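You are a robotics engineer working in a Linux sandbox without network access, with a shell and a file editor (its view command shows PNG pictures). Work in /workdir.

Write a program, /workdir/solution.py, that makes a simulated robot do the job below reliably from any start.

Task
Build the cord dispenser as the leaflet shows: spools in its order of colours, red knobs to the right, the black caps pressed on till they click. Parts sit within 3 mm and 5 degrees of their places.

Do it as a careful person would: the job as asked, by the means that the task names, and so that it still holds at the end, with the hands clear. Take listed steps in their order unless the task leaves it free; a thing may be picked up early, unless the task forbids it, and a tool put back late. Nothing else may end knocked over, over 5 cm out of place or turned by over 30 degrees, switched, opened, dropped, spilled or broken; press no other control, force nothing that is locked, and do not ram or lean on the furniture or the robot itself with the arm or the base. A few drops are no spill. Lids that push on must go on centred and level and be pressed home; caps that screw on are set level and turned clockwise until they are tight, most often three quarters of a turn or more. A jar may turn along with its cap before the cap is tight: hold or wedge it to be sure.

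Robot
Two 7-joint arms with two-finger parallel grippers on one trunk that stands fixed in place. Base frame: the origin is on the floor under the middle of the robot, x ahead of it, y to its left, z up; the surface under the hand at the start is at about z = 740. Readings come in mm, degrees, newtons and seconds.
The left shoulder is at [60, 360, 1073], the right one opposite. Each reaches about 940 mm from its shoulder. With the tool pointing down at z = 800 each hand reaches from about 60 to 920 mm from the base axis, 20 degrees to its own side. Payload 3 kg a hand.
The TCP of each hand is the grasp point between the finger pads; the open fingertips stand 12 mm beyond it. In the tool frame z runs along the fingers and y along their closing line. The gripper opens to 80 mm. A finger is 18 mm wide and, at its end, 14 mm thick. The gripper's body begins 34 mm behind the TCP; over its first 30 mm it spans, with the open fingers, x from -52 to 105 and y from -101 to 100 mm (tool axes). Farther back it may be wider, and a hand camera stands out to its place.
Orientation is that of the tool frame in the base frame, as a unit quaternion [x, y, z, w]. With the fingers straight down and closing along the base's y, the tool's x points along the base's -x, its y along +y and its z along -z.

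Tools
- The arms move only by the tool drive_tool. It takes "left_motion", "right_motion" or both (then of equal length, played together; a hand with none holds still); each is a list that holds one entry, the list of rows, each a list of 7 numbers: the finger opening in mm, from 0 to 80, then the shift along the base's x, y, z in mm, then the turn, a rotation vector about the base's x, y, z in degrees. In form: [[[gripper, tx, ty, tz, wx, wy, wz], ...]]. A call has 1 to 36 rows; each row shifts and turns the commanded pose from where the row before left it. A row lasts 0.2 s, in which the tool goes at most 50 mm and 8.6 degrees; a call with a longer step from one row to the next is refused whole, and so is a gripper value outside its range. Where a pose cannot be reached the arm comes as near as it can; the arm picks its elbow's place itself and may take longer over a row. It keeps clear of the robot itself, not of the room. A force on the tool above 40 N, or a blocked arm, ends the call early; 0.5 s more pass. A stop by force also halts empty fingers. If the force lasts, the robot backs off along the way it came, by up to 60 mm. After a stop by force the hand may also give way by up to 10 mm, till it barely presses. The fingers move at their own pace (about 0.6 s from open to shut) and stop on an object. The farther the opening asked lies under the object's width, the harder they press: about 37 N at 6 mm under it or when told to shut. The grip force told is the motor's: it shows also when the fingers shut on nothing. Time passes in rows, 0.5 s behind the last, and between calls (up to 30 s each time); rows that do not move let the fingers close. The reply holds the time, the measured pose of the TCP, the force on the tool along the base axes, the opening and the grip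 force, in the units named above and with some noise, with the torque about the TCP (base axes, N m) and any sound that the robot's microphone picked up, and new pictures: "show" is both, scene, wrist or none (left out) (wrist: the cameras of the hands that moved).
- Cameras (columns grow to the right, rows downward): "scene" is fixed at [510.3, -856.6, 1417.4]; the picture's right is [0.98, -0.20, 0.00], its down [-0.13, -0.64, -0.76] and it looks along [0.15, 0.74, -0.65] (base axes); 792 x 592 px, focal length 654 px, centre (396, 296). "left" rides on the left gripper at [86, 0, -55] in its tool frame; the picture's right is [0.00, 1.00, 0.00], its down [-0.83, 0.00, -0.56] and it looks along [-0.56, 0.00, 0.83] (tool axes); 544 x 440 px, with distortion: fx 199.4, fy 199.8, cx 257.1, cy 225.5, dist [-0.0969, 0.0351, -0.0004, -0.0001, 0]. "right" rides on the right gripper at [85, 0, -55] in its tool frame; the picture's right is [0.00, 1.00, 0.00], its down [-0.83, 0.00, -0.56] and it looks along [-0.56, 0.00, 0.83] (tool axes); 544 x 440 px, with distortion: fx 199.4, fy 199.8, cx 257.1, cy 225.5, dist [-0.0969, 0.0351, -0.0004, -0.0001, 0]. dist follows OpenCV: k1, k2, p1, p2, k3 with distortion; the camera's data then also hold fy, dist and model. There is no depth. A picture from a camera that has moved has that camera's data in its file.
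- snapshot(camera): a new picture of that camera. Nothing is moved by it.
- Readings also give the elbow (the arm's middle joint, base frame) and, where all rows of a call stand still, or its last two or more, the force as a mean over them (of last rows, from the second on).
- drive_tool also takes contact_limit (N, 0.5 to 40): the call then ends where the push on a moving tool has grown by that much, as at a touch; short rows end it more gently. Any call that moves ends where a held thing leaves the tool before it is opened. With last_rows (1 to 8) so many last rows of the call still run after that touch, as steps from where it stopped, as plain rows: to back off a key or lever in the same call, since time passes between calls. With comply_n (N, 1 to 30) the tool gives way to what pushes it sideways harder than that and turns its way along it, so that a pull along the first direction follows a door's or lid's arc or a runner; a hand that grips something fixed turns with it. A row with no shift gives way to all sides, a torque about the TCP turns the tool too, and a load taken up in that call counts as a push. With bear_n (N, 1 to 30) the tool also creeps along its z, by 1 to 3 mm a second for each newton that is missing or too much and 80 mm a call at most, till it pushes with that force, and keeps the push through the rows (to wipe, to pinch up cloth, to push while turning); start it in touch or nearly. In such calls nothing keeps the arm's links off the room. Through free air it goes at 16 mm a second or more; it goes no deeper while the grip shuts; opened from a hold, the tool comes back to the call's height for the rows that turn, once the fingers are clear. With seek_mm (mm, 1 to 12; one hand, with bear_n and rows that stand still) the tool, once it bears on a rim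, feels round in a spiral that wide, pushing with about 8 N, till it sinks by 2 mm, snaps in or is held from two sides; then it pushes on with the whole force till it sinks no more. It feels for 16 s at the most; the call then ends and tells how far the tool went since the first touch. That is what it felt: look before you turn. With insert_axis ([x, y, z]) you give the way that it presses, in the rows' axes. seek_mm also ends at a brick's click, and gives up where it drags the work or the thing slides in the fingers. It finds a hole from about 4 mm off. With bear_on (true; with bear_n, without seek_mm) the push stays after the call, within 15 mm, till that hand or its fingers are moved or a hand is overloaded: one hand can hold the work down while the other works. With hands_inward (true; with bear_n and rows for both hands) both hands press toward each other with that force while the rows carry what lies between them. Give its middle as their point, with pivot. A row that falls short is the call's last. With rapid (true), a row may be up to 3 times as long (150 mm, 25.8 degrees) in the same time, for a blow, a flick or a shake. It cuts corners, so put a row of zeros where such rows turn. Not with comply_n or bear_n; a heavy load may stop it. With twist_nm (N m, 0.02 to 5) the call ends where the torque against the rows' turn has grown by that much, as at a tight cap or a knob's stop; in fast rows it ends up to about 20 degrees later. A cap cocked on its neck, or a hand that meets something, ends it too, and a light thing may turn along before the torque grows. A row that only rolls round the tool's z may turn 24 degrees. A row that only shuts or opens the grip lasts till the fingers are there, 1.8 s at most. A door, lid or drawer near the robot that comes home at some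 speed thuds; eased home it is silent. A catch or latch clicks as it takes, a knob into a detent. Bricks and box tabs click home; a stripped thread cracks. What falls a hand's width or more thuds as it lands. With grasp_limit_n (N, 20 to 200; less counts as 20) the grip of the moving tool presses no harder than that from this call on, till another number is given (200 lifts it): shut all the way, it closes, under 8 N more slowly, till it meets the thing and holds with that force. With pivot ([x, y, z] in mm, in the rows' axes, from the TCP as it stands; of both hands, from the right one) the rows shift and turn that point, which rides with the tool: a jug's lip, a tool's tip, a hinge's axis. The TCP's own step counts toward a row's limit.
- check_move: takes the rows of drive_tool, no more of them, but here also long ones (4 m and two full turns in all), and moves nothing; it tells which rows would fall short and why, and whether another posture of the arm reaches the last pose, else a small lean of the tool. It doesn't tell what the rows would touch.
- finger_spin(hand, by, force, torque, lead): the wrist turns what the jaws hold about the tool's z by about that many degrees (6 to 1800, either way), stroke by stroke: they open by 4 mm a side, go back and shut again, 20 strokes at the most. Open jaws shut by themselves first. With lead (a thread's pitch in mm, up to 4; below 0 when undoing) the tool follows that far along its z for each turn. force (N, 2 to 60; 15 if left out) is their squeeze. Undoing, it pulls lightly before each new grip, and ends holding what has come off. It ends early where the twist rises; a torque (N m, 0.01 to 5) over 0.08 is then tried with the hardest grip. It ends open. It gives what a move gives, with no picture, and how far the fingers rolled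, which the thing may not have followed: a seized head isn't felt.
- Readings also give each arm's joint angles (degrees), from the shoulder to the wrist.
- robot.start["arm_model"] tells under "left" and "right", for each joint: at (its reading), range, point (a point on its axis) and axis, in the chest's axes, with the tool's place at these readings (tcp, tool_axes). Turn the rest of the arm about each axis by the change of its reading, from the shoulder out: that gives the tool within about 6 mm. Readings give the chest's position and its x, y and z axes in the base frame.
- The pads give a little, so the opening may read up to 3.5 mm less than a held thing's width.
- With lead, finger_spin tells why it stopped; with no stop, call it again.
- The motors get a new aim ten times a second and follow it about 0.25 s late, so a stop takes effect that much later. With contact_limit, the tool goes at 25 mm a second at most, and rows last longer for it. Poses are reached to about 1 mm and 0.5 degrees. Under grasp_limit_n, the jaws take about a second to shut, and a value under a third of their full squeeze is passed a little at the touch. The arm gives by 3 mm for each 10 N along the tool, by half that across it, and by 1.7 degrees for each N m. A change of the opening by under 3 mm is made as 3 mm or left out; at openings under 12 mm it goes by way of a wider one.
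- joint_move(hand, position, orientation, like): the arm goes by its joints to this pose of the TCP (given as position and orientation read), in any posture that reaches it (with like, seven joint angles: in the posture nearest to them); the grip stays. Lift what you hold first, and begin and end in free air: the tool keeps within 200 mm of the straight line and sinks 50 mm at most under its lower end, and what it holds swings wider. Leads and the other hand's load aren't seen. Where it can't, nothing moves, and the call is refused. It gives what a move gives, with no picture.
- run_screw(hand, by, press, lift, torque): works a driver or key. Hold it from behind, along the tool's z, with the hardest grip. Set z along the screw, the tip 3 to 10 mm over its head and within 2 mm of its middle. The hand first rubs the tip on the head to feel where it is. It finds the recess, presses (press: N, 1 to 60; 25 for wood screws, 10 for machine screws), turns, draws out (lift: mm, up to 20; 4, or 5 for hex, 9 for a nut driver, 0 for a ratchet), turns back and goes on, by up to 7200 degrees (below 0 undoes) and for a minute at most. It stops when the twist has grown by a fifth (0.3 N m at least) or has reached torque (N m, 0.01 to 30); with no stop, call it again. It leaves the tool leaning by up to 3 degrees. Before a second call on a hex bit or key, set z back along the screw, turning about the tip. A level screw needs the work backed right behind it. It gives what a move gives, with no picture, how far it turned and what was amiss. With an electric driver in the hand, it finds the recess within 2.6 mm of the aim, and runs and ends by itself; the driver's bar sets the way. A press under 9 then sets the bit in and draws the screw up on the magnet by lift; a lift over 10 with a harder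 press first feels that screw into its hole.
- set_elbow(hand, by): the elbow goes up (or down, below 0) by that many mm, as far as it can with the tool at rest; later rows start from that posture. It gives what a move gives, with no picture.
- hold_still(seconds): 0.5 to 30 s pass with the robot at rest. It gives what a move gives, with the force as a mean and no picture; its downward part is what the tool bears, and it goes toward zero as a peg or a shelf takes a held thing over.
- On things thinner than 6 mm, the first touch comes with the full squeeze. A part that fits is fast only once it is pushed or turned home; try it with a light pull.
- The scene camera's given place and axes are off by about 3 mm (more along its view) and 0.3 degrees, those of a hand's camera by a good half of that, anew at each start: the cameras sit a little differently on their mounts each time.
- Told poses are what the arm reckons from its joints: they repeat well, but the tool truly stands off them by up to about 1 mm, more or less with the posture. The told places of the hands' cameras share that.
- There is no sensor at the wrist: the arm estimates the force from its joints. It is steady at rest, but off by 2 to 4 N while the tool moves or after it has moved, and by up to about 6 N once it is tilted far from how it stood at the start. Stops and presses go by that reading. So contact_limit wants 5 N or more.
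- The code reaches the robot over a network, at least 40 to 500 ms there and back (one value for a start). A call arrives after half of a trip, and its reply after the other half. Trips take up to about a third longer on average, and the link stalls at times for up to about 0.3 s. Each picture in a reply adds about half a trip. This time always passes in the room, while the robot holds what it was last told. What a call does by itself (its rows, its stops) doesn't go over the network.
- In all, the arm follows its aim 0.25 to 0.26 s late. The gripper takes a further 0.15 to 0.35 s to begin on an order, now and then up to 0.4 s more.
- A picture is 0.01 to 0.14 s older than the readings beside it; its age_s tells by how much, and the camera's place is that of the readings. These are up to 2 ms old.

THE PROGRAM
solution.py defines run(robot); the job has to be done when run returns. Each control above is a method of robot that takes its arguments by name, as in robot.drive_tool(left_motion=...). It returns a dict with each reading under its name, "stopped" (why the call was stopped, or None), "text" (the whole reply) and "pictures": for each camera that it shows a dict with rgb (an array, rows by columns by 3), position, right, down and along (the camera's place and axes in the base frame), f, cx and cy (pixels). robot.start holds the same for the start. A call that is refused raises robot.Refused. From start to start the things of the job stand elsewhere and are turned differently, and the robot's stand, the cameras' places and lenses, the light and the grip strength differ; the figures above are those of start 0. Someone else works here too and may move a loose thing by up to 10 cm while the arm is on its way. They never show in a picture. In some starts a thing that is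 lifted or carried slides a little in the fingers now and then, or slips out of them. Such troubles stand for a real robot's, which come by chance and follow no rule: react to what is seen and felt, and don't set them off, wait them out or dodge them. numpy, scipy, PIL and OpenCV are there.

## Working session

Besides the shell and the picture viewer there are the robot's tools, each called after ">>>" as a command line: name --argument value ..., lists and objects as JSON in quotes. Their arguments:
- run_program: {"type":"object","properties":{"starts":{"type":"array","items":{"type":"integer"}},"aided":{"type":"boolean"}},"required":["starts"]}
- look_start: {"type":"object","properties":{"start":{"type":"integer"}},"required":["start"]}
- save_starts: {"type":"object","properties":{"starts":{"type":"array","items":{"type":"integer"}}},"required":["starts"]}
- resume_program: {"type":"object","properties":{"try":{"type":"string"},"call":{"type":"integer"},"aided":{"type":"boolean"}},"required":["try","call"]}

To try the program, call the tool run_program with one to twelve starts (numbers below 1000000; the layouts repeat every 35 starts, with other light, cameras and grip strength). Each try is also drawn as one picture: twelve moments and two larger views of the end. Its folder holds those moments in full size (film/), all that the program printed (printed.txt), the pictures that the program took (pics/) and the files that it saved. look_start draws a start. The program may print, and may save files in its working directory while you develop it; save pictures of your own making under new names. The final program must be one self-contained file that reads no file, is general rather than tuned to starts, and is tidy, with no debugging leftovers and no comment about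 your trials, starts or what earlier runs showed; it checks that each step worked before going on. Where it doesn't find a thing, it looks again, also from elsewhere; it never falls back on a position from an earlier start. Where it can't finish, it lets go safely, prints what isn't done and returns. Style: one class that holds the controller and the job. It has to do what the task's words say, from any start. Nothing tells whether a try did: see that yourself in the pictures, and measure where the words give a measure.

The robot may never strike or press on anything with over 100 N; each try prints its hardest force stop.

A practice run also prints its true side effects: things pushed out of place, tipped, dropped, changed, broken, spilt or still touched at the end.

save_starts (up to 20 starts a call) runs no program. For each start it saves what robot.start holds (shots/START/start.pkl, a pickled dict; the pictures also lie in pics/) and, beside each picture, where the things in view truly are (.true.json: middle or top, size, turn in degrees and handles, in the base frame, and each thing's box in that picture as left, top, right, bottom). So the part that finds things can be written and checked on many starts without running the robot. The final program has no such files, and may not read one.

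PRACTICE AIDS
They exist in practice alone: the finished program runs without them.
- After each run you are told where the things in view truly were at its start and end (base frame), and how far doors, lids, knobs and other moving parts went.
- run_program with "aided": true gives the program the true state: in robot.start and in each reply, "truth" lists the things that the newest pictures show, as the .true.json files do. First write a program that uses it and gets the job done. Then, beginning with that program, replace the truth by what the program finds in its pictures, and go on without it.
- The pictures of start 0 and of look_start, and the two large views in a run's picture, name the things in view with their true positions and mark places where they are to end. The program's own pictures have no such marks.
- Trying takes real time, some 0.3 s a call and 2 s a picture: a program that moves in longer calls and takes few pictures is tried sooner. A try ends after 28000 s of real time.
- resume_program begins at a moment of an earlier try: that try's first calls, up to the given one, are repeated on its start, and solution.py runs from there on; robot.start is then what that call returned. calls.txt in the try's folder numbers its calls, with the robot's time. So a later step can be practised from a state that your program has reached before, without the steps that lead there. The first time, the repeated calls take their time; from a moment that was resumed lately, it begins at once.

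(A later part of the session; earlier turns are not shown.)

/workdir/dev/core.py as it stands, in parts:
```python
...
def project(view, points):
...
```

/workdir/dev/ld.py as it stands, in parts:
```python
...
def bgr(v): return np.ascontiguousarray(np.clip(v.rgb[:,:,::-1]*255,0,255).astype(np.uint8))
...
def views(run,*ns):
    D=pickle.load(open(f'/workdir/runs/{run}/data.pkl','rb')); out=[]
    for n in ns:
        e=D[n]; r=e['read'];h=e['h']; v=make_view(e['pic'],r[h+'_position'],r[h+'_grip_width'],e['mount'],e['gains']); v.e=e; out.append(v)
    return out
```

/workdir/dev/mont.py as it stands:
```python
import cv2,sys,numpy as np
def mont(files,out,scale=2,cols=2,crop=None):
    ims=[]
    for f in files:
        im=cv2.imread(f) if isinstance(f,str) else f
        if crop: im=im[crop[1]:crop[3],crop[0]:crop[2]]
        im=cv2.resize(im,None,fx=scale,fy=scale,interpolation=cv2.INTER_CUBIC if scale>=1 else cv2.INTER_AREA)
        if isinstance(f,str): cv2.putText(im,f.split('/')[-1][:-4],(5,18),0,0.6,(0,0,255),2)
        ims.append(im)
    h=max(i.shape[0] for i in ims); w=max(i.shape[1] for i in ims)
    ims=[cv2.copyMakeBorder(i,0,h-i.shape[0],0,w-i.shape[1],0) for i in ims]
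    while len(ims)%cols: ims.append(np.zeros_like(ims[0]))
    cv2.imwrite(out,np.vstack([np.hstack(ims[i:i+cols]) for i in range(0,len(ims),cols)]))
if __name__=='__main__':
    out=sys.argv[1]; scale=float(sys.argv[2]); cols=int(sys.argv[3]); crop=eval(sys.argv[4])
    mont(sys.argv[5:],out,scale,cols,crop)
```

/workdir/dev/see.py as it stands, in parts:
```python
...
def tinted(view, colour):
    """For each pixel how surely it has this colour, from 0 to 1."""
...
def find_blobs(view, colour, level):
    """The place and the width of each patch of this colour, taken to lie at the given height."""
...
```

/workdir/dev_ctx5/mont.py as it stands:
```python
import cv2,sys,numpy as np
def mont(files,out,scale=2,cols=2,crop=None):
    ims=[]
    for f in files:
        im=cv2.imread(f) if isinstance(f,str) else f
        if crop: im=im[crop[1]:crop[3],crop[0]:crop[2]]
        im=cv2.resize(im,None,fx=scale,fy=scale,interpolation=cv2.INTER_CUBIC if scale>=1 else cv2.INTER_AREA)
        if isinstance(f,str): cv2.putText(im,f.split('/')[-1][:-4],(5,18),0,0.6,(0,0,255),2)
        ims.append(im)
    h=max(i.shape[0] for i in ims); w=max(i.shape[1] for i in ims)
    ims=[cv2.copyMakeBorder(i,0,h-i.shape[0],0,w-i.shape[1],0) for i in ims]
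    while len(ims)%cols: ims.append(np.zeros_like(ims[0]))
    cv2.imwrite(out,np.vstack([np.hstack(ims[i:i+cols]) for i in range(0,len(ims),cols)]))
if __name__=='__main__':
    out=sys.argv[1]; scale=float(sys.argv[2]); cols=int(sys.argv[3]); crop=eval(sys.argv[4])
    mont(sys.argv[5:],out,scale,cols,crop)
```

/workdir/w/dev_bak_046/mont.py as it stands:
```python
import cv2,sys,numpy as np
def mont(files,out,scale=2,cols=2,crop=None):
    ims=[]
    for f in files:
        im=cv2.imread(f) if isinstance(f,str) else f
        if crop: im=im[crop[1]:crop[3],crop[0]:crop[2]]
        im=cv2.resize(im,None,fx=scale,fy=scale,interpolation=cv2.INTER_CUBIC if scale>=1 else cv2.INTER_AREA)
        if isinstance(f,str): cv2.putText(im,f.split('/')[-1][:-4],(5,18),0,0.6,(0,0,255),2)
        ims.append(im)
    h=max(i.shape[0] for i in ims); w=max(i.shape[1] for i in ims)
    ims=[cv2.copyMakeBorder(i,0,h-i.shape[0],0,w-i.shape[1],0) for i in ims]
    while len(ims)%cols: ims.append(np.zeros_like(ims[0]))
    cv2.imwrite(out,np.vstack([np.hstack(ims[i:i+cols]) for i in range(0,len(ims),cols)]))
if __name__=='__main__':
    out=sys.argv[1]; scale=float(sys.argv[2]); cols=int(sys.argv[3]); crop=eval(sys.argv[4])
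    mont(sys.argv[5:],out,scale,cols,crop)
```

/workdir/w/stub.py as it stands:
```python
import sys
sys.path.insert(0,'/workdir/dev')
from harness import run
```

```bash
cd /workdir; sed -n 252,272p runs/050_start65/calls.txt | cut -c1-420; grep -n "span\|slip_on\|let_go\|press_home\|heard" runs/050_start65/trace.txt | sed -n 1,60p | cut -c1-150 | tail -32; cat dev/harness.py
```

```text
252 720.9 s drive_tool
253 722.1 s drive_tool
254 723.2 s drive_tool
255 725.5 s drive_tool
256 726.6 s drive_tool
257 727.8 s drive_tool
258 729.0 s drive_tool
259 731.0 s drive_tool
260 732.1 s drive_tool
261 733.6 s drive_tool
262 735.0 s drive_tool
263 737.8 s drive_tool
264 739.6 s drive_tool
265 741.2 s drive_tool
266 742.5 s drive_tool
267 743.7 s drive_tool
268 744.9 s drive_tool
269 746.1 s drive_tool
270 747.7 s drive_tool
271 749.0 s drive_tool
272 750.0 s drive_tool
36:  21   72.0  let_go [ 761.6 -182.6  781.2   28.2    0.     0. ] [73.5  0.  13.7 90.   0.   0. ]
75:  44  143.2  let_go [645.    3.4 780.8  -0.2   0.    0. ] [-73.5   0.   13.7  90.    0.    0. ]
99:  62  189.8  let_go [674.4 -23.9 783.1 -90.2   0.    0. ] [-46.4  28.   14.5   0.    0.    0. ]
117:  79  227.3  let_go [ 673.8 -117.1  783.3  -90.3    0.     0. ] [46.4 28.  14.5  0.   0.   0. ]
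135:  92  260.3  let_go [674.1 -70.9 783.1 -90.3   0.    0. ] [ 0.1 28.  14.5  0.   0.   0. ]
159: 113  324.6  let_go [618.2 -23.9 783.1 -90.3   0.    0. ] [-46.4 -28.   14.5   0.    0.    0. ]
177: 129  374.0  let_go [ 617.8 -116.7  783.1  -90.3    0.     0. ] [ 46.4 -28.   14.5   0.    0.    0. ]
195: 142  410.8  let_go [618.1 -70.6 783.1 -90.3   0.    0. ] [  0.3 -28.   14.5   0.    0.    0. ]
223: 171  507.1   let_go [ 617.5 -159.3  782.8   89.7    0.     0. ] [ 88.8 -28.   13.9 180.    0.    0. ]
249: 197  591.1   let_go [ 673.5 -159.5  782.7   89.7    0.     0. ] [ 88.8  28.   13.9 180.    0.    0. ]
274: 217  651.7  slip_on first cap
275: 220  656.9   span 188.9 F [0.8, 0.8, -0.9] [-1.2, 0.4, -0.4]
276: 224  661.8   let_go [618.7  18.8 782.8 -90.3   0.    0. ] [-89.2 -28.   13.9   0.    0.    0. ]
278: 229  671.1  press_home first cap
279: 230  672.3   span 196.6 F [0.0, 2.9, -1.8] [0.4, -2.2, -2.3]
280: 231  673.5   span 196.6 F [-0.9, 7.6, -0.1] [0.0, -6.8, -1.6]
281: 232  674.6   span 196.4 F [-1.9, 14.1, 0.9] [-1.6, -12.4, -0.2]
282: 233  675.8   span 196.3 F [-1.4, 17.6, 1.4] [-2.7, -17.0, 0.6]
283: 234  677.0   span 196.2 F [-2.9, 22.3, 2.8] [-1.4, -22.3, 0.7]
284: 235  678.2   span 196.2 F [-1.7, 27.7, 3.3] [-0.8, -26.3, -1.2]
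285: 236  679.4     left [619.5  36.6 786.9 -89.7  -0.6  -0.4] F [-2.4, 30.8, 2.7] w 0.0 right [ 619.2 -176.4  787.1  -91.3    0.6   -0.1] F [-1.2, -3
286: 236  679.4   span 195.1 F [-2.4, 30.8, 2.7] [-1.2, -30.6, -0.1]
307: 254  723.2  slip_on second cap
308: 259  731.0   span 191.6 F [1.2, 7.0, 3.0] [0.5, -1.3, -1.1]
309: 262  735.0   let_go [674.6  18.6 782.6 -90.3   0.    0. ] [-89.2  28.   13.9   0.    0.    0. ]
311: 266  742.5  press_home second cap
312: 267  743.7   span 195.4 F [0.8, 1.5, -0.6] [-0.9, -0.2, 0.6]
313: 268  744.9   span 191.2 F [1.2, 1.5, -1.0] [0.0, -3.6, -0.3]
314: 269  746.1   span 187.6 F [0.9, 2.0, -1.3] [-1.2, -5.5, -0.2]
"""Dev only: traces the job, logs views and truth, prints a verdict."""
import pickle,traceback,functools,time
import job
from job import *
np.set_printoptions(precision=1,suppress=True,linewidth=250)
NAMES=dict(cherry='red',canary='yellow',iris='purple',fern='green',cobalt='blue',tangerine='orange')
def short(a):
    if isinstance(a,Record):
        if hasattr(a,'name'): return a.name[4:]
        if hasattr(a,'cost'): return f'plan({a.hand} {a.grasp.pose} at {a.pose} cost {a.cost:.0f})'
        if hasattr(a,'rgb'): return f'v{getattr(a,"n","")}'
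        return '..'
    if isinstance(a,(list,tuple)): return '['+' '.join(map(short,a))+']'
    if callable(a): return getattr(a,'__name__','f')
    if isinstance(a,(float,np.floating)): return f'{a:.2f}'
    return str(a)
TRACED='find_parts read_order set_cheek ease_in bring_plinth set_spool set_rod thread centre_rod set_cap slip_on press_home survey see_plinth plinth_stays cheek_stands locate examine facing_bore fetch close_on note_slide set_down let_go lose recover back_plinth put_finger nudge press_down finish cheek_error make_room slide_clear slide_plinth line_up'.split()
import io
KINDS=dict(SPOOL=SPOOL,CAP=CAP,ROD=ROD,CHEEK=CHEEK)
def dumps(o):
    f=io.BytesIO(); p=pickle.Pickler(f); p.persistent_id=lambda x: next((n for n,k in KINDS.items() if k is x),None); p.dump(o); return f.getvalue()
def state(run,call,name=None):
    c,n,b=[e for e in pickle.load(open(f'/workdir/runs/{run}/states.pkl','rb')) if e[0]<=call and name in(None,e[1])][-1]
    u=pickle.Unpickler(io.BytesIO(b)); u.persistent_load=KINDS.get; s=Assembler.__new__(Assembler); s.__dict__.update(u.load()); return s
class Traced(Assembler):
    def __init__(s,robot):
        s.f=open('trace.txt','w'); s.depth=0; s.log=[]; s.calls=0; s.truth={}; s.events=[]; s.states=[]; s.last=None
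        s.note(robot.start)
        for name in ("measure_slide","measure_cheek"):
            setattr(job,name,s.wrapf(name,getattr(job,name)))
        for k in (SPOOL,CAP,ROD): k.measure=s.wrapf('measure',k.measure)
        super().__init__(robot)
    def wrapf(s,name,f):
        def g(*a):
            r=f(*a); s.say(f'{name} {short(a[0])} {short(a[1]) if name=="measure_cheek" else ""} -> {short(r)}'); return r
        return g
    def say(s,t): s.f.write(f'{s.calls:4d} {getattr(s,"reading",{}).get("time_s",0):6.1f} '+' '*s.depth+t+'\n'); s.f.flush()
    def note(s,r):
        for n in set(t['name'] for t in r.get('truth') or []):
            new=[t for t in r['truth'] if t['name']==n]; old=s.truth.get(n,[])
            if len(new)==1 and len(old)==2: new.append(max(old,key=lambda t:np.linalg.norm(np.subtract(t['centre'],new[0]['centre']))))
            s.truth[n]=new
    def true_of(s,part,near):
        n={v:k+' cord spool' for k,v in NAMES.items()}[part.colour] if part.kind is SPOOL else 'rod cap' if part.kind is CAP else 'spool rod' if part.kind is ROD else 'dispenser cheek'
        c=point_on(near,(85,0,0)) if part.kind is ROD else near[:3]
        if n not in s.truth: return ''
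        t=min(s.truth[n],key=lambda t:distance(np.array(t['centre']),c))
        return f'true-est {point_in(pose_at(c,*near[3:]),t["centre"])} yaw {t["yaw"]} tilt {t["tilt"]}'
    def drive(s,rows,**o):
        s.calls+=1
        try: return super().drive(rows,**o)
        finally:
            r=s.reading; s.note(r); heard=[l for l in r['text'].split('\n') if l.startswith('heard')]
            if r['stopped'] or heard or s.loud: s.say('  '+' '.join(f'{h} {s.measured(h)} F {r[h+"_force"]} w {r[h+"_grip_width"]}' for h in rows)+f' {(r["stopped"] or "")[:70]} {heard or ""}')
            for h in rows:
                if len(rows)==1 and 'contact_limit' not in o and distance(s.aim[h],s.measured(h))>2.5 and not any(rows[h][-1][0][1:]) : s.say(f'  OFF {h} aim {s.aim[h]} by {s.measured(h)-s.aim[h]} j {np.round(r[h+"_joint angles"])} '+' '.join(l for l in r['text'].split('\n') if ': [' not in l and 'grip_w' not in l and 'finger_f' not in l and 'time_s' not in l)[:200])
            if s.watch and s.loud:
                q=s.robot.snapshot(camera=s.watch_cam or list(rows)[0]); s.note(q)
                s.say('     '+' | '.join(f'{t["name"].split()[-1]} {np.round(point_in(s.plinth,t["centre"])).astype(int)} {t["tilt"]} {t.get("foot_top_z")}' for t in q['truth'] if any(t['name'].endswith(w) for w in s.watch) and distance(np.array(t['centre']),s.plinth)<125))
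    drops={}; patience=8
    def play(s,hand,rows,feel=None,show=False):
        """drops: part name -> share of its next long carry at which the fingers open."""
        L=s.load
        if L and L.hand==hand and L.part.name in s.drops and not feel and np.linalg.norm((rows[-1][1]-s.aim[hand])[:2])>45:
            moving=[i for i,(r,_) in enumerate(rows) if np.hypot(r[1],r[2])>1]
            k=moving[int(s.drops.pop(L.part.name)*len(moving))]
            if k<30:
                rows=[([L.width+14 if i>=max(k-2,0) else r[0],*r[1:]],p) for i,(r,p) in enumerate(rows[:k+2])]
                s.say(f'DROP {L.part.name} row {k}'); s.load=None; s.drive({hand:rows}); s.load=L
                s.opening[hand]=0; s.lose(); s.drive({hand:s.rows(hand,[],rest=3)})
                raise Setback(f'{L.part.name} was dropped')
        return super().play(hand,rows,feel,show)
    loud=False; watch=(); watch_cam=None
    def span(s,left):
        r=super().span(left); s.say(f'span {r:.1f} F {s.reading["left_force"]} {s.reading["right_force"]}'); return r
    def view(s,hand):
        v=super().view(hand); r=s.reading; v.n=len(s.log)
        s.log.append(dict(tag=s.last,h=hand,pic=r['pictures'][hand],read={k:x for k,x in r.items() if k!='pictures'},mount=s.mount[hand].copy(),gains=s.gains[hand],call=s.calls,
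            plinth=None if s.plinth is None else s.plinth.copy(),load=s.load and dict(name=s.load.part.name,held=s.load.held,gripped=s.load.gripped)))
        return v
    def after(s,name,a):
        if name=='see_plinth' and 'dispenser plinth' in s.truth:
            t=s.truth['dispenser plinth'][0]; return f' plinth {s.plinth[:4]} true-est {np.r_[t["centre"][:2],t["yaw"]]-s.plinth[[0,1,3]]} '+' '.join(f'{p.colour} {p.local[:4]}' for p in s.spools.values() if p.local is not None)
        if name=='locate': return f' {a[0].pose} '+s.true_of(a[0],a[0].pose)
        if name in('note_slide','arrive','line_up') and s.load: return f' held-gripped {relative(s.load.gripped,s.load.held)} '+s.true_of(s.load.part,compose(s.measured(s.load.hand),s.load.held))
        if name=='close_on': return f' w {s.reading[a[1].hand+"_grip_width"]}'
        return ''
    def verdict(s):
        if not s.truth: return 'no truth'
        for cam in ('scene','left','right'): s.note(s.robot.snapshot(camera=cam))
        t=s.truth['dispenser plinth'][0]; P=pose_at((*t['centre'][:2],768),t['yaw']); out=[]; worst=0; far=0
        def err(t,c,tilt):
            e=point_in(P,t['centre'])-c; return np.linalg.norm(e),e,max(abs(t['tilt']-tilt),abs(wrap(t['yaw']-P[3],90)))
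        for n,c,tilt in [('dispenser cheek',(x,0,13.7),0) for x in (73.5,-73.5)]+[(k+' cord spool',(45.7*i,y,14.3),90) for k,i,y in [('fern',-1,28),('cobalt',0,28),('iris',1,28),('cherry',-1,-28),('tangerine',0,-28),('canary',1,-28)]]+[(n,(x,y,13.8),90) for n,x in (('spool rod',3.8),('rod cap',-89.2)) for y in (28,-28)]:
            d,e,a=min((err(t,c,tilt) for t in s.truth[n]),key=lambda r:r[0]); s.say(f'{n} {e} {a}'); worst=max(worst,d)
            if d>30: far+=1
            elif d>2.4 or a>3: out.append(f'{n} {e} {a:.0f}')
        return f'worst {worst:.1f} far {far} '+'; '.join(out)
class Abort(BaseException): pass
def trace(name):
    f=getattr(Assembler,name)
    def g(s,*a,**k):
        if name=='see_plinth' and s.plinth_seen_by==a[0] and not k: return None
        if name in('fetch','bring_plinth','recover','close_on'): s.states.append((s.calls,name,dumps({k:v for k,v in s.__dict__.items() if k not in('robot','f','log','states','reading') and not callable(v)})))
        s.say(name+' '+' '.join(map(short,a))); s.depth+=1; last,s.last=s.last,name
        try:
            r=f(s,*a,**k); x=s.after(name,a)
            if x or r is not None: s.say('= '+('' if r is None else short(r))+x)
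            return r
        except Setback as e:
            if not hasattr(e,'told'): e.told=1; s.say(f'SETBACK {e}'); s.events.append(f'{s.calls}:{str(e)[:45]}')
            if len(s.events)>s.patience: raise Abort('too many setbacks')
            raise
        except Exception as e:
            if not hasattr(e,'told'): e.told=1; s.say('SETBACK BUG '+traceback.format_exc()); s.events.append(f'{s.calls}:BUG'); print('BUG',repr(e))
            raise
        finally: s.depth-=1; s.last=last
    setattr(Traced,name,g)
for n in TRACED: trace(n)
def run(robot,cls=Traced):
    s=cls(robot)
    try: s.build()
    except (Exception,Abort): s.say(traceback.format_exc()); print('CRASH',traceback.format_exc()[-200:])
    try: v=s.verdict()
    except Exception as e: v=repr(e)
    s.say(f'VERDICT {v} | {s.events}'); print(v[:200],len(s.events))
    pickle.dump(s.log,open('data.pkl','wb')); pickle.dump(s.states,open('states.pkl','wb'))
def resume(robot,run,call,script,name=None,watch=()):
    """script(s) is run from the state saved at that call; watch: true things to print after each call."""
    old=state(run,call,name); assert old.calls==call,old.calls
    s=Traced.__new__(Traced); s.__dict__.update(old.__dict__)
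    s.robot,s.reading,s.f,s.log,s.states,s.depth,s.events=robot,robot.start,open('trace.txt','w'),[],[],0,[]
    job.measure_slide=s.wrapf('measure_slide',job.measure_slide)
    for k in (SPOOL,CAP,ROD): k.measure=s.wrapf('measure',k.measure)
    s.watch=watch
    try: script(s)
    except (Exception,Abort): s.say(traceback.format_exc()); print('CRASH',traceback.format_exc()[-200:])
    try: v=s.verdict()
    except Exception as e: v=repr(e)
    s.say(f'VERDICT {v} | {s.events}'); print(v[:300],s.events[:6])
    pickle.dump(s.log,open('data.pkl','wb')); pickle.dump(s.states,open('states.pkl','wb'))
```

```bash
cd /workdir; for f in runs/04[5-9]*/trace.txt runs/050*/trace.txt; do grep -A6 "slip_on" $f | grep "span" | awk -v r=$(basename $(dirname $f)) '{printf "%s:%s ", $1, $4}' | sed "s/^/$(basename $(dirname $f)) /"; echo; done | cut -c1-200 | grep -v "^$" | tail -45; grep -n "ROD_TIP\|^CHEEK_HALF\|SLOT_X =" dev/core.py | head
```

```text
046_start40 238:188.7 246:196.3 247:196.2 272:190.1 283:196.7 284:196.6 
046_start51 233:189.9 244:195.9 245:195.7 269:189.1 282:195.7 283:195.6 
046_start52 225:189.1 234:196.0 235:196.0 259:189.4 268:196.1 269:196.0 
046_start53 225:189.5 236:197.0 237:196.8 262:189.2 275:197.0 276:196.9 
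046_start54 253:189.8 262:197.7 263:197.6 303:190.2 311:197.4 312:197.2 
046_start55 237:190.1 247:197.2 248:197.0 274:188.7 283:196.9 284:196.5 
046_start56 236:189.9 246:196.6 247:196.4 272:188.5 282:196.4 283:196.3 
046_start57 237:188.7 246:196.3 247:196.3 271:189.6 280:196.5 281:196.4 
047_start58 278:190.0 286:196.8 287:196.5 320:189.5 330:196.9 331:196.6 
047_start59 212:189.4 221:197.3 222:197.1 245:189.3 255:197.5 256:197.3 
047_start60 274:189.6 282:197.2 283:197.1 304:189.1 312:196.9 313:196.9 
047_start61 349:189.3 358:197.4 359:197.2 386:189.6 399:197.2 400:197.0 
047_start62 226:188.8 238:196.5 239:196.3 261:188.9 274:196.7 275:196.6 
047_start63 222:189.9 231:196.4 232:196.2 256:189.3 269:196.3 270:196.3 
047_start64 218:189.2 227:196.2 228:196.2 254:190.1 265:196.4 266:196.2 
047_start65 311:189.1 322:196.9 323:196.7 350:188.8 360:196.9 361:196.8 
047_start66 227:189.6 236:198.0 237:197.8 261:189.8 270:197.6 271:197.6 
050_start58 221:188.8 230:196.9 231:196.7 257:190.0 270:196.9 271:196.8 
050_start60 265:189.3 293:189.7 304:197.4 305:197.1 
050_start61 229:188.6 237:197.1 238:197.0 258:188.7 266:197.3 267:197.1 
050_start65 220:188.9 230:196.6 231:196.6 259:191.6 267:195.4 268:191.2 
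050_start68 367:189.0 375:196.6 376:196.7 401:189.1 412:196.9 413:196.6 
050_start69 240:190.1 248:196.6 249:196.7 274:190.1 283:196.8 284:196.7 
050_start70 222:189.5 231:197.8 232:197.6 257:189.5 267:197.9 268:197.7 
050_start71 237:189.0 247:196.2 248:196.1 273:189.2 283:196.4 284:196.2 
303:SLOT_X = 73.5
304:CHEEK_HALF = np.array([50.0, 4.5, 30.5])
307:ROD_TIP = 179.0
385:    tip = cylinder_outline(compose(pose, pose_at((ROD_TIP - 3.7, 0, 0), 0)), view, 3, 3.1, 0, sign)
```

```bash
cd /workdir; sed -n 286,306p runs/050_start65/trace.txt | cut -c1-220
```

```text
 236  679.4   span 195.1 F [-2.4, 30.8, 2.7] [-1.2, -30.6, -0.1]
 238  682.9 set_cap second cap second rod
 238  682.9  bring_plinth 
 238  682.9  see_plinth left
 241  691.6   = [v85 v86] plinth [646.1 -70.5 768.7 -90.3] true-est [-0.1  0.5  0.3] red [-45.7 -28.   14.5   0. ] orange [  0.3 -28.   14.5   0. ] yellow [ 45.8 -28.   14.5   0. ] green [-45.9  28.   14.5   0. ] blue [ 
 241  691.6  fetch second cap [left] [[-91.2  28.   13.9   0.    0.    0. ] [-109.2   28.    13.9    0.     0.     0. ]]
 241  691.6   locate second cap
 241  691.6    examine second cap [645.4 159.4 761.1  90.7   0.    0. ]
 243  702.4     measure [v87 v88]  -> [[649.  159.4 761.1  91.6   0.    0. ] 0.88]
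 243  702.4     facing_bore left [649.  159.4 761.1  91.6   0.    0. ]
 244  704.5      = [649.  159.4 761.1 271.6   0.    0. ]
 244  704.5     = [649.  159.4 761.1 271.6   0.    0. ]
 244  704.5    =  [649.  159.4 761.1 271.6   0.    0. ] true-est [-0.6  0.1 -0.1] yaw 1.0 tilt 90
 244  704.5   close_on second cap plan(left [-1.   0.   8.3  0.   0.   0. ] at [648.9 160.4 769.4 -88.4   0.    0. ] cost 1)
 247  710.5    =  w 19.0
 248  711.7   = left
 249  714.3  plinth_stays v90
 249  714.3   = True
 249  714.3  note_slide v90
 249  714.3   =  held-gripped [0. 0. 0. 0. 0. 0.] true-est [-0.1 -1.  -0.2] yaw 0.0 tilt 90
 249  714.3  put_finger right [99.8 28.  13.9]
```

```bash
cd /workdir; cat > solution.py <<'EOF'
import numpy as np
def run(robot):
    def show(tag):
        for cam in ('left','scene'):
            q=robot.snapshot(camera=cam)
            print(tag,cam,[(t['name'],t['centre'],t['yaw'],t['tilt']) for t in q['truth'] if t['name'] in('rod cap','spool rod','dispenser plinth')])
    print(robot.start['left_position'],robot.start['left_grip_width'],robot.start['left_force'],robot.start['right_position'])
    show('a')
EOF
sed -n 1,3p runs/050_start65/calls.txt
```

```text
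1 3.1 s drive_tool
2 5.1 s drive_tool
3 7.9 s drive_tool
```

>>> resume_program --try "050_start65" --call 259 --aided true

```text
start 65: the program ran to its end; ended at 731 s after 2 calls; force stops 0; side effects: cd cap1 is still touched; picture: runs/051_start65/film.png
truly, at the start (base frame, mm): dispenser plinth middle [728.0, -118.0, 757.0], turned -62.0 degrees; dispenser cheek middle [786.0, -385.0, 781.0], turned -107.0 degrees; dispenser cheek middle [763.0, -461.0, 781.0], turned -107.0 degrees; cherry cord spool middle [767.0, 80.0, 765.0], turned 0.0 degrees; tangerine cord spool middle [705.0, 160.0, 765.0], turned 0.0 degrees; canary cord spool middle [829.0, 80.0, 765.0], turned 0.0 degrees; fern cord spool middle [705.0, 80.0, 765.0], turned 0.0 degrees; cobalt cord spool middle [829.0, 160.0, 765.0], turned 0.0 degrees; iris cord spool middle [767.0, 160.0, 765.0], turned 0.0 degrees; spool rod middle [630.0, -381.0, 767.0], turned 163.0 degrees; spool rod middle [683.0, -397.0, 767.0], turned 163.0 degrees; rod cap middle [644.0, 160.0, 761.0], turned 180.0 degrees; rod cap middle [644.0, 80.0, 761.0], turned 180.0 degrees; spool pack middle [622.0, 375.0, 759.0], turned -95.0 degrees; spool board middle [740.0, 120.0, 749.0], turned -90.0 degrees; spool pack middle [710.0, 375.0, 759.0], turned -84.0 degrees
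truly, at the end (base frame, mm): dispenser plinth middle [646.0, -71.0, 757.0], turned -91.0 degrees; dispenser cheek middle [645.0, -146.0, 782.0], turned -91.0 degrees; dispenser cheek middle [647.0, 3.0, 782.0], turned -91.0 degrees; tangerine cord spool middle [618.0, -71.0, 783.0], turned -1.0 degrees; canary cord spool middle [617.0, -117.0, 782.0], turned -179.0 degrees; cobalt cord spool middle [674.0, -73.0, 783.0], turned -1.0 degrees; iris cord spool middle [674.0, -118.0, 782.0], turned -2.0 degrees; spool rod middle [618.0, -75.0, 782.0], turned 179.0 degrees; spool rod middle [674.0, -75.0, 782.0], turned 179.0 degrees; rod cap middle [676.0, 24.0, 777.0], turned 72.0 degrees; rod cap middle [619.0, 18.0, 782.0], turned 0.0 degrees; spool board middle [743.0, 120.0, 749.0], turned -90.0 degrees; rod board middle [723.0, -406.0, 753.0], turned -106.0 degrees; leaflet middle [1004.0, -137.0, 873.0], turned -91.0 degrees; mat middle [710.0, 422.0, 742.0], turned -90.0 degrees
[676.1, 21.5, 792.2] 18.5 [1.2, 7.0, 3.0] [674.0, -179.9, 786.8]
a left [('dispenser plinth', [646.0, -71.0, 757.0], -91.0, 0), ('spool rod', [618.0, -75.0, 782.0], 179.0, 90), ('spool rod', [674.0, -75.0, 782.0], 179.0, 90), ('rod cap', [676.0, 24.0, 777.0], 72.0, 115), ('rod cap', [619.0, 18.0, 782.0], 0.0, 90)]
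a scene [('dispenser plinth', [646.0, -71.0, 757.0], -91.0, 0), ('spool rod', [618.0, -75.0, 782.0], 179.0, 90), ('spool rod', [674.0, -75.0, 782.0], 179.0, 90), ('rod cap', [676.0, 24.0, 777.0], 72.0, 115), ('rod cap', [619.0, 18.0, 782.0], 0.0, 90)]
```

```bash
cd /workdir; ls runs/051_start65 runs/051_start65/pics | head -20; cat > /tmp/m.py <<'EOF'
import sys; sys.path.insert(0,'/workdir/dev')
from ld import *
import glob
f=sorted(glob.glob('/workdir/runs/051_start65/pics/*left*.png'))
print(f)
a=cv2.imread(f[-1])
v=views('050_start65',90)[0]
b=bgr(v)
crop=lambda im: cv2.resize(im[150:400,150:400],None,fx=2,fy=2,interpolation=cv2.INTER_CUBIC)
cv2.imwrite('/tmp/a.png',np.hstack([crop(b),crop(a)]))
EOF
python3 /tmp/m.py
```

```text
runs/051_start65:
calls.txt
film
film.png
pics
printed.txt
solution.py

runs/051_start65/pics:
307_left.json
307_left.png
308_scene.json
308_scene.png
['/workdir/runs/051_start65/pics/307_left.png']
```

View /tmp/a.png

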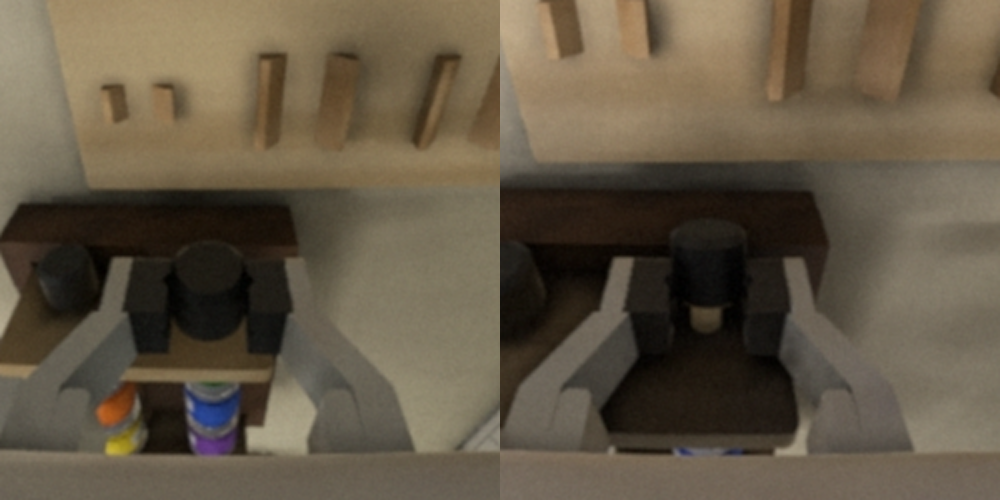

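```bash
cd /workdir; cp w/stub.py solution.py; sed -n 315,350p runs/050_start65/trace.txt | cut -c1-170; cat > /tmp/m.py <<'EOF'
import sys; sys.path.insert(0,'/workdir/dev')
from ld import *
ims=[]
for v in views('050_start65',91,92,93,95,96,97):
    t=[t for t in v.e['read']['truth'] if t['name']=='rod cap']
    print(v.e['tag'],v.eye,[(x['centre'],x['yaw'],x['tilt']) for x in t])
    c=project(v,np.array([672,34,760.]))
    c=np.ravel(c)
    im=cv2.getRectSubPix(bgr(v),(130,110),tuple(map(float,c)))
    ims.append(cv2.resize(im,None,fx=2.6,fy=2.6,interpolation=cv2.INTER_CUBIC))
cv2.imwrite('/tmp/a.png',np.vstack([np.hstack(ims[:3]),np.hstack(ims[3:])]))
EOF
python3 /tmp/m.py
```

```text
 271  749.0   SETBACK the cap has not clicked
 271  749.0 recover 
 273  751.0 set_cap second cap second rod
 273  751.0  bring_plinth 
 273  751.0  see_plinth left
 276  759.7   = [v91 v92] plinth [646.1 -69.2 768.6 -89.9] true-est [-0.1  0.2 -0.1] red [-45.6 -28.   14.5   0. ] orange [  0.3 -28.   14.5   0. ] yellow [ 45.8 -28.   1
 276  759.7  fetch second cap [left] [[-91.2  28.   13.9   0.    0.    0. ] [-109.2   28.    13.9    0.     0.     0. ]]
 276  759.7   locate second cap
 276  759.7    examine second cap [674.6  18.6 782.6 -90.3   0.    0. ]
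 277  766.6    survey 0
 280  773.9     measure [v96]  -> [[ 631.4 -159.5  761.1   -0.6    0.     0. ] 0.86]
 280  773.9     = [v94 v95 v96]
 280  773.9    examine second cap [ 645.7 -156.5  764.     0.     0.     0. ]
 283  786.1    examine second cap [ 530.1 -233.8  764.     0.     0.     0. ]
 285  791.7    examine second cap [ 698.7 -276.4  764.     0.     0.     0. ]
 287  798.5    survey 1
 290  806.3     measure [v104]  -> [[ 885.9 -117.6  764.     9.8    0.     0. ] 0.04]
 290  806.3     measure [v102]  -> [[ 780.9 -377.7  764.     0.     0.     0. ] 0.00]
 290  806.3     measure [v104]  -> [[884.8   9.1 764.    0.    0.    0. ] 0.00]
 290  806.3     = [v102 v103 v104]
 290  806.3    examine second cap [ 878.4 -120.1  764.     0.     0.     0. ]
 291  813.3    examine second cap [ 780.9 -377.7  764.     0.     0.     0. ]
 294  820.4     measure [v107 v108]  -> [[ 789.1 -396.1  794.7  153.5  -19.6    0. ] 0.00]
 295  825.6     measure [v107 v109]  -> [[ 816.1 -392.8  764.     0.     0.     0. ] 0.00]
 295  825.6    examine second cap [884.8   9.1 764.    0.    0.    0. ]
 298  833.0     measure [v111 v112]  -> [[879.6  43.2 764.    0.    0.    0. ] 0.00]
 299  838.0     measure [v111 v113]  -> [[879.6  43.2 764.    0.    0.    0. ] 0.00]
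 299  838.0    survey 2
 302  846.7     measure [v116]  -> [[ 632.8 -153.7  761.1   89.9    0.     0. ] 0.86]
 302  846.7     = [v114 v115 v116]
 302  846.7    examine second cap [ 642.2 -155.6  764.     0.     0.     0. ]
 305  858.6    examine second cap [ 536.5 -189.2  764.     0.     0.     0. ]
 306  861.5    examine second cap [ 692.1 -154.4  764.     0.     0.     0. ]
 307  864.5    SETBACK the second cap is not to be found
 307  864.5 recover 
 309  867.0 set_cap second cap second rod
see_plinth [599.91  32.39 934.75] [([672.0, 34.0, 760.0], 72.0, 169), ([618.0, 20.0, 782.0], 0.0, 90)]
see_plinth [533.48 -68.52 935.63] [([672.0, 34.0, 760.0], 72.0, 169), ([618.0, 20.0, 782.0], 0.0, 90)]
examine [606.32  57.57 900.48] [([672.0, 34.0, 760.0], 72.0, 169), ([618.0, 20.0, 782.0], 0.0, 90)]
survey [ 628.28  130.73 1042.42] [([672.0, 34.0, 760.0], 72.0, 169), ([618.0, 20.0, 782.0], 0.0, 90)]
survey [ 629.95 -138.56 1038.19] [([672.0, 34.0, 760.0], 72.0, 169), ([618.0, 20.0, 782.0], 0.0, 90)]
examine [ 583.77 -100.41  896.65] [([672.0, 34.0, 760.0], 72.0, 169), ([618.0, 20.0, 782.0], 0.0, 90)]
```

View /tmp/a.png

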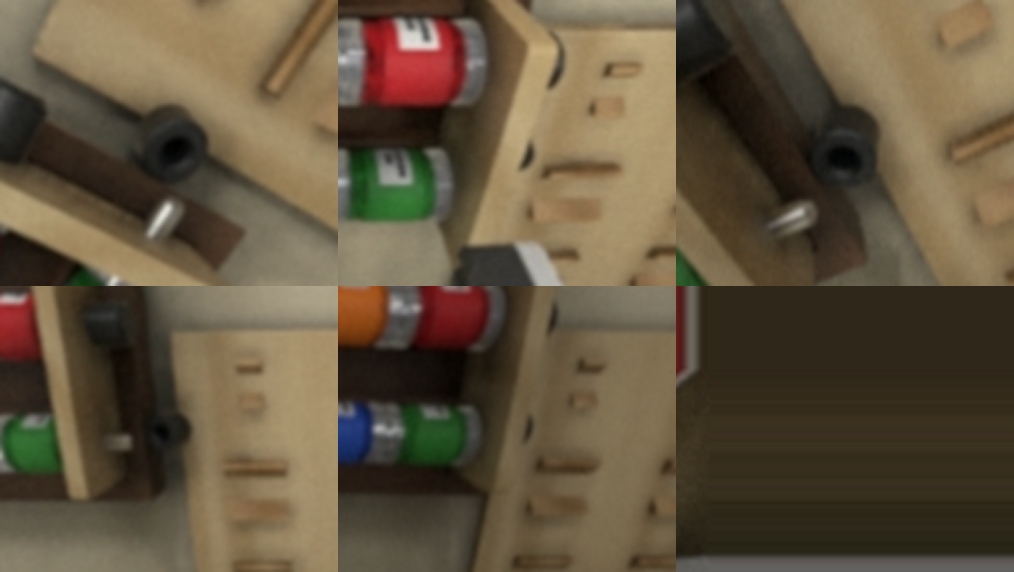

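```bash
cd /workdir; cat > /tmp/m.py <<'EOF'
import sys; sys.path.insert(0,'/workdir/dev')
from ld import *
ims=[];i2=[];i3=[]
for v in views('050_start65',91,93,95):
    c=tuple(map(float,np.ravel(project(v,np.array([672,34,760.])))))
    g=lambda a: cv2.resize(cv2.getRectSubPix(np.clip(a*255,0,255).astype(np.uint8),(130,110),c),None,fx=2.4,fy=2.4,interpolation=cv2.INTER_NEAREST)
    ims.append(g(tinted(v,'black')))
    rgb=cv2.GaussianBlur(v.rgb,(0,0),0.9)
    w=(rgb[...,0]-rgb[...,2])/(rgb.max(2)+0.02)
    i2.append(g(w+0.3))
    p=np.ravel(project(v,np.array([672,34,762.]))).astype(int); q=np.ravel(project(v,np.array([650,18,768.]))).astype(int)
    print(rgb[p[1]-5,p[0]+4],w[p[1]-5,p[0]+4],rgb[q[1],q[0]],w[q[1],q[0]],[(pl.round(),round(wd)) for pl,wd in find_blobs(v,'black',764) if wd>8])
cv2.imwrite('/tmp/a.png',np.vstack([np.hstack(ims),np.hstack(i2)]))
EOF
python3 /tmp/m.py; cat w/t_cap.py; sed -n 1,60p w/bench.py
```

```text
[0.16 0.15 0.15] 0.058013633 [0.2  0.14 0.11] 0.40460664 [(array([ 669., -249.,  764.]), 13), (array([ 875., -102.,  764.]), 11), (array([1023.,    3.,  764.]), 11), (array([907., -44., 764.]), 10), (array([ 523., -201.,  764.]), 55), (array([708., -22., 764.]), 15), (array([470., -93., 764.]), 28), (array([485.,   6., 764.]), 58)]
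[0.2  0.19 0.17] 0.10594087 [0.14 0.1  0.07] 0.42894548 [(array([ 720., -409.,  764.]), 9), (array([870., -67., 764.]), 9), (array([689., -81., 764.]), 8), (array([539., -84., 764.]), 9), (array([531., -50., 764.]), 12)]
[0.16 0.14 0.11] 0.27739874 [0.1  0.07 0.04] 0.4844622 [(array([1013., -323.,  764.]), 10), (array([998.,   8., 764.]), 20), (array([974.,  29., 764.]), 12), (array([ 985., -275.,  764.]), 9), (array([962.,  45., 764.]), 10), (array([ 886., -120.,  764.]), 16), (array([ 762., -276.,  764.]), 29), (array([645., 518., 764.]), 15), (array([597., -57., 764.]), 36), (array([683., 424., 764.]), 171), (array([ 535., -134.,  764.]), 24), (array([506.,  93., 764.]), 70), (array([509., -78., 764.]), 23)]
import sys; sys.path.insert(0,'/workdir/dev')
from ld import *
import re,glob,os
if not os.path.exists('/workdir/w/capviews.pkl'):
    out=[]
    for f in sorted(glob.glob('/workdir/runs/0[34]*/trace.txt')):
        run=f.split('/')[-2]; L=open(f).read().split('\n'); pairs=[]; cap=False
        for l in L:
            if ' locate ' in l: cap='cap' in l
            m=re.search(r'measure \[v(\d+) v(\d+)\]',l)
            if m and cap: pairs.append((int(m[1]),int(m[2])))
        if not pairs or not os.path.exists(f.replace('trace.txt','data.pkl')): continue
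        try: V=views(run,*[n for p in pairs[:5] for n in p])
        except Exception: continue
        for a,b in zip(V[::2],V[1::2]):
            T=[t for t in b.e['read'].get('truth') or [] if t['name']=='rod cap' and t['centre'][2]>740]
            if not T: continue
            aim=ground(b,b.centre,761)[0]; t=min(T,key=lambda t:distance(np.array(t['centre']),aim))
            if distance(np.array(t['centre']),aim)<30:
                a.e=b.e=None; out.append((run,[a,b],t))
    pickle.dump(out,open('/workdir/w/capviews.pkl','wb'))
part=new_part('c',CAP,'black'); E=[]
for run,V,t in pickle.load(open('/workdir/w/capviews.pkl','rb')):
    p,s=measure_cap(V,part,pose_at(np.add(t['centre'],(2,-2,2)),0)); e=np.array(t['centre'])-p[:3]; E.append(e)
    if np.abs(e).max()>1.6 or abs(p[4])>0 or s<0.65: print(run,t['centre'],t['tilt'],'est',p,round(s,2),e)
print(len(E),np.median(E,0))
"""Offline: random resting poses of a dropped part, and whether fetch finds a route."""
import sys,time,collections; sys.path.insert(0,'/workdir/dev')
from harness import *
class Sim(Assembler):
    def locate(s,part): part.rough=False
    def pick(s,part,g): s.did.append(f'{part.name[4:7]}:{g.hand[0]}{g.grasp.pose[[0,2,3,4]].astype(int)}{"T" if g.opening<g.grasp.width+9 else ""}'); s.p=part; part.local=None
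    def set_down(s,rest): s.p.pose=settled(s.p,rest); s.did.append(f'>{rest.astype(int)}')
    def slide_plinth(s,site): s.did+=['plinth',str((site-s.plinth)[:2].astype(int))]; s.move_plinth(site)
    def travel(s,hand,pose,**k): s.aim[hand]=pose
    def move(s,*a,**k): pass
    def drive(s,*a,**k): s.did+=['drag',str(sum(np.array(r[1:3]) for r,_ in list(a[0].values())[0]).astype(int))]
    def measured(s,hand): return s.aim[hand]
def level(s,p,r):
    for b,half,top in ((s.plinth,PLINTH_HALF,775),(s.spool_board,SPOOL_BOARD_HALF,750.8 if r>12 else 748),(s.rod_board,ROD_BOARD_HALF,748)):
        if (np.abs(point_in(b,p[:3])[:2])<half).all(): return top+r
    return 740+r
def drop(s,part,rng):
    ob=s.obstacles(lambda m:m is part,table=False); a=part.pose[:3].copy(); b=(part.goal if part.goal is not None else s.plinth)[:3]
    while 1:
        stand=rng.random()<{id(SPOOL):0.12,id(CAP):0.3}.get(id(part.kind),0)
        r=(22.3 if stand else 14.5) if part.kind is SPOOL else 9 if stand else 10
        p=pose_at(a+(b-a)*rng.random()+rng.normal(0,30,3),rng.uniform(-180,180),rng.choice([90,-90])*stand-2.1*(part.kind is ROD)); p[2]=level(s,p,r)
        if part.kind is CHEEK:
            flat=rng.random()<0.7; r=4.5 if flat else 30.5; p=pose_at(p[:3],part.pose[3]+rng.normal(0,15),0,90*flat); p[2]=level(s,p,r)
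        hit=lambda p: overlap(boxes_at(p,part.kind.shape,-0.6),ob)
        if hit(p) or point_in(s.table,p[:3])[0]<20: continue
        if rng.random()<0.7:
            w=axes_of(p[3])[:,1]*rng.choice([-1,1])*(0.3 if part.kind is CHEEK else 1)
            for _ in range(40):
                if hit(shifted(p,w)): break
                p=shifted(p,w)
        if abs(level(s,p,r)-p[2])<1 and point_in(s.table,p[:3])[0]>15: return p
def main(kind,n,seed=0):
    rng=np.random.default_rng(seed); cnt=collections.Counter(); t0=time.time()
    runs=['033_start%d'%i for i in (4,5,8,9,10,11,12)]
    for i in range(n):
        run=runs[i%7]; calls=[]
        for l in open(f'/workdir/runs/{run}/trace.txt'):
            if ' fetch ' in l and kind in l: calls.append((int(l.split()[0]),'the '+' '.join(l.split()[3:5])))
        call,name=calls[rng.integers(len(calls))]
        s=state(run,call,'fetch'); s.table=compose(s.table,pose_at(point_in(s.table,(s.rod_board+s.spool_board)[:3]/2)*Y)); s.__class__=Sim; s.did=[]; part=next(p for p in s.parts if p.name==name)
        for p in s.standing():
            if p.rough and p.kind in(SPOOL,CAP): p.pose[3:]=s.spool_board[3:]; p.pose[2]=765.3 if p.kind is SPOOL else 761
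        for p in s.parts:
            p.untouched=p.local is None and p is not part; p.cradle=None
        part.cradle=part.pose.copy() if kind!='cheek' else None
        for p,c in zip(s.spools.values(),getattr(s,'cradles',[])):
            if p is not part and kind=='spool': p.cradle=compose(s.spool_board,c)
        part.pose=p=drop(s,part,rng)
        hands,seats={'spool':(HANDS,[part.seat]),'cap':(('left',),None),'rod':(('right',),None),'cheek':(('right','left'),[part.seat])}[kind]
        if kind=='cap': seats=[shifted(part.seat,-2*X),shifted(part.seat,-20*X)]
        if kind=='rod': seats=[part.seat,shifted(part.seat,(ROD_TIP+28)*X)]
        t=time.time()
        try: s.fetch(part,hands,seats); r=f'ok{len(s.did)//2}'
        except Setback: r='FAIL'
        cnt[r]+=1
        if r=='FAIL' or '-v' in sys.argv: print(i,run,call,name,p,'plinth',point_in(s.plinth,p[:3])[:2],'board',point_in(s.spool_board,p[:3])[:2],r,' '.join(s.did)[:150],f'{time.time()-t:.1f}s')
    print(cnt,f'{time.time()-t0:.0f}s')
if __name__=='__main__': main(sys.argv[1],int(sys.argv[2]))
```

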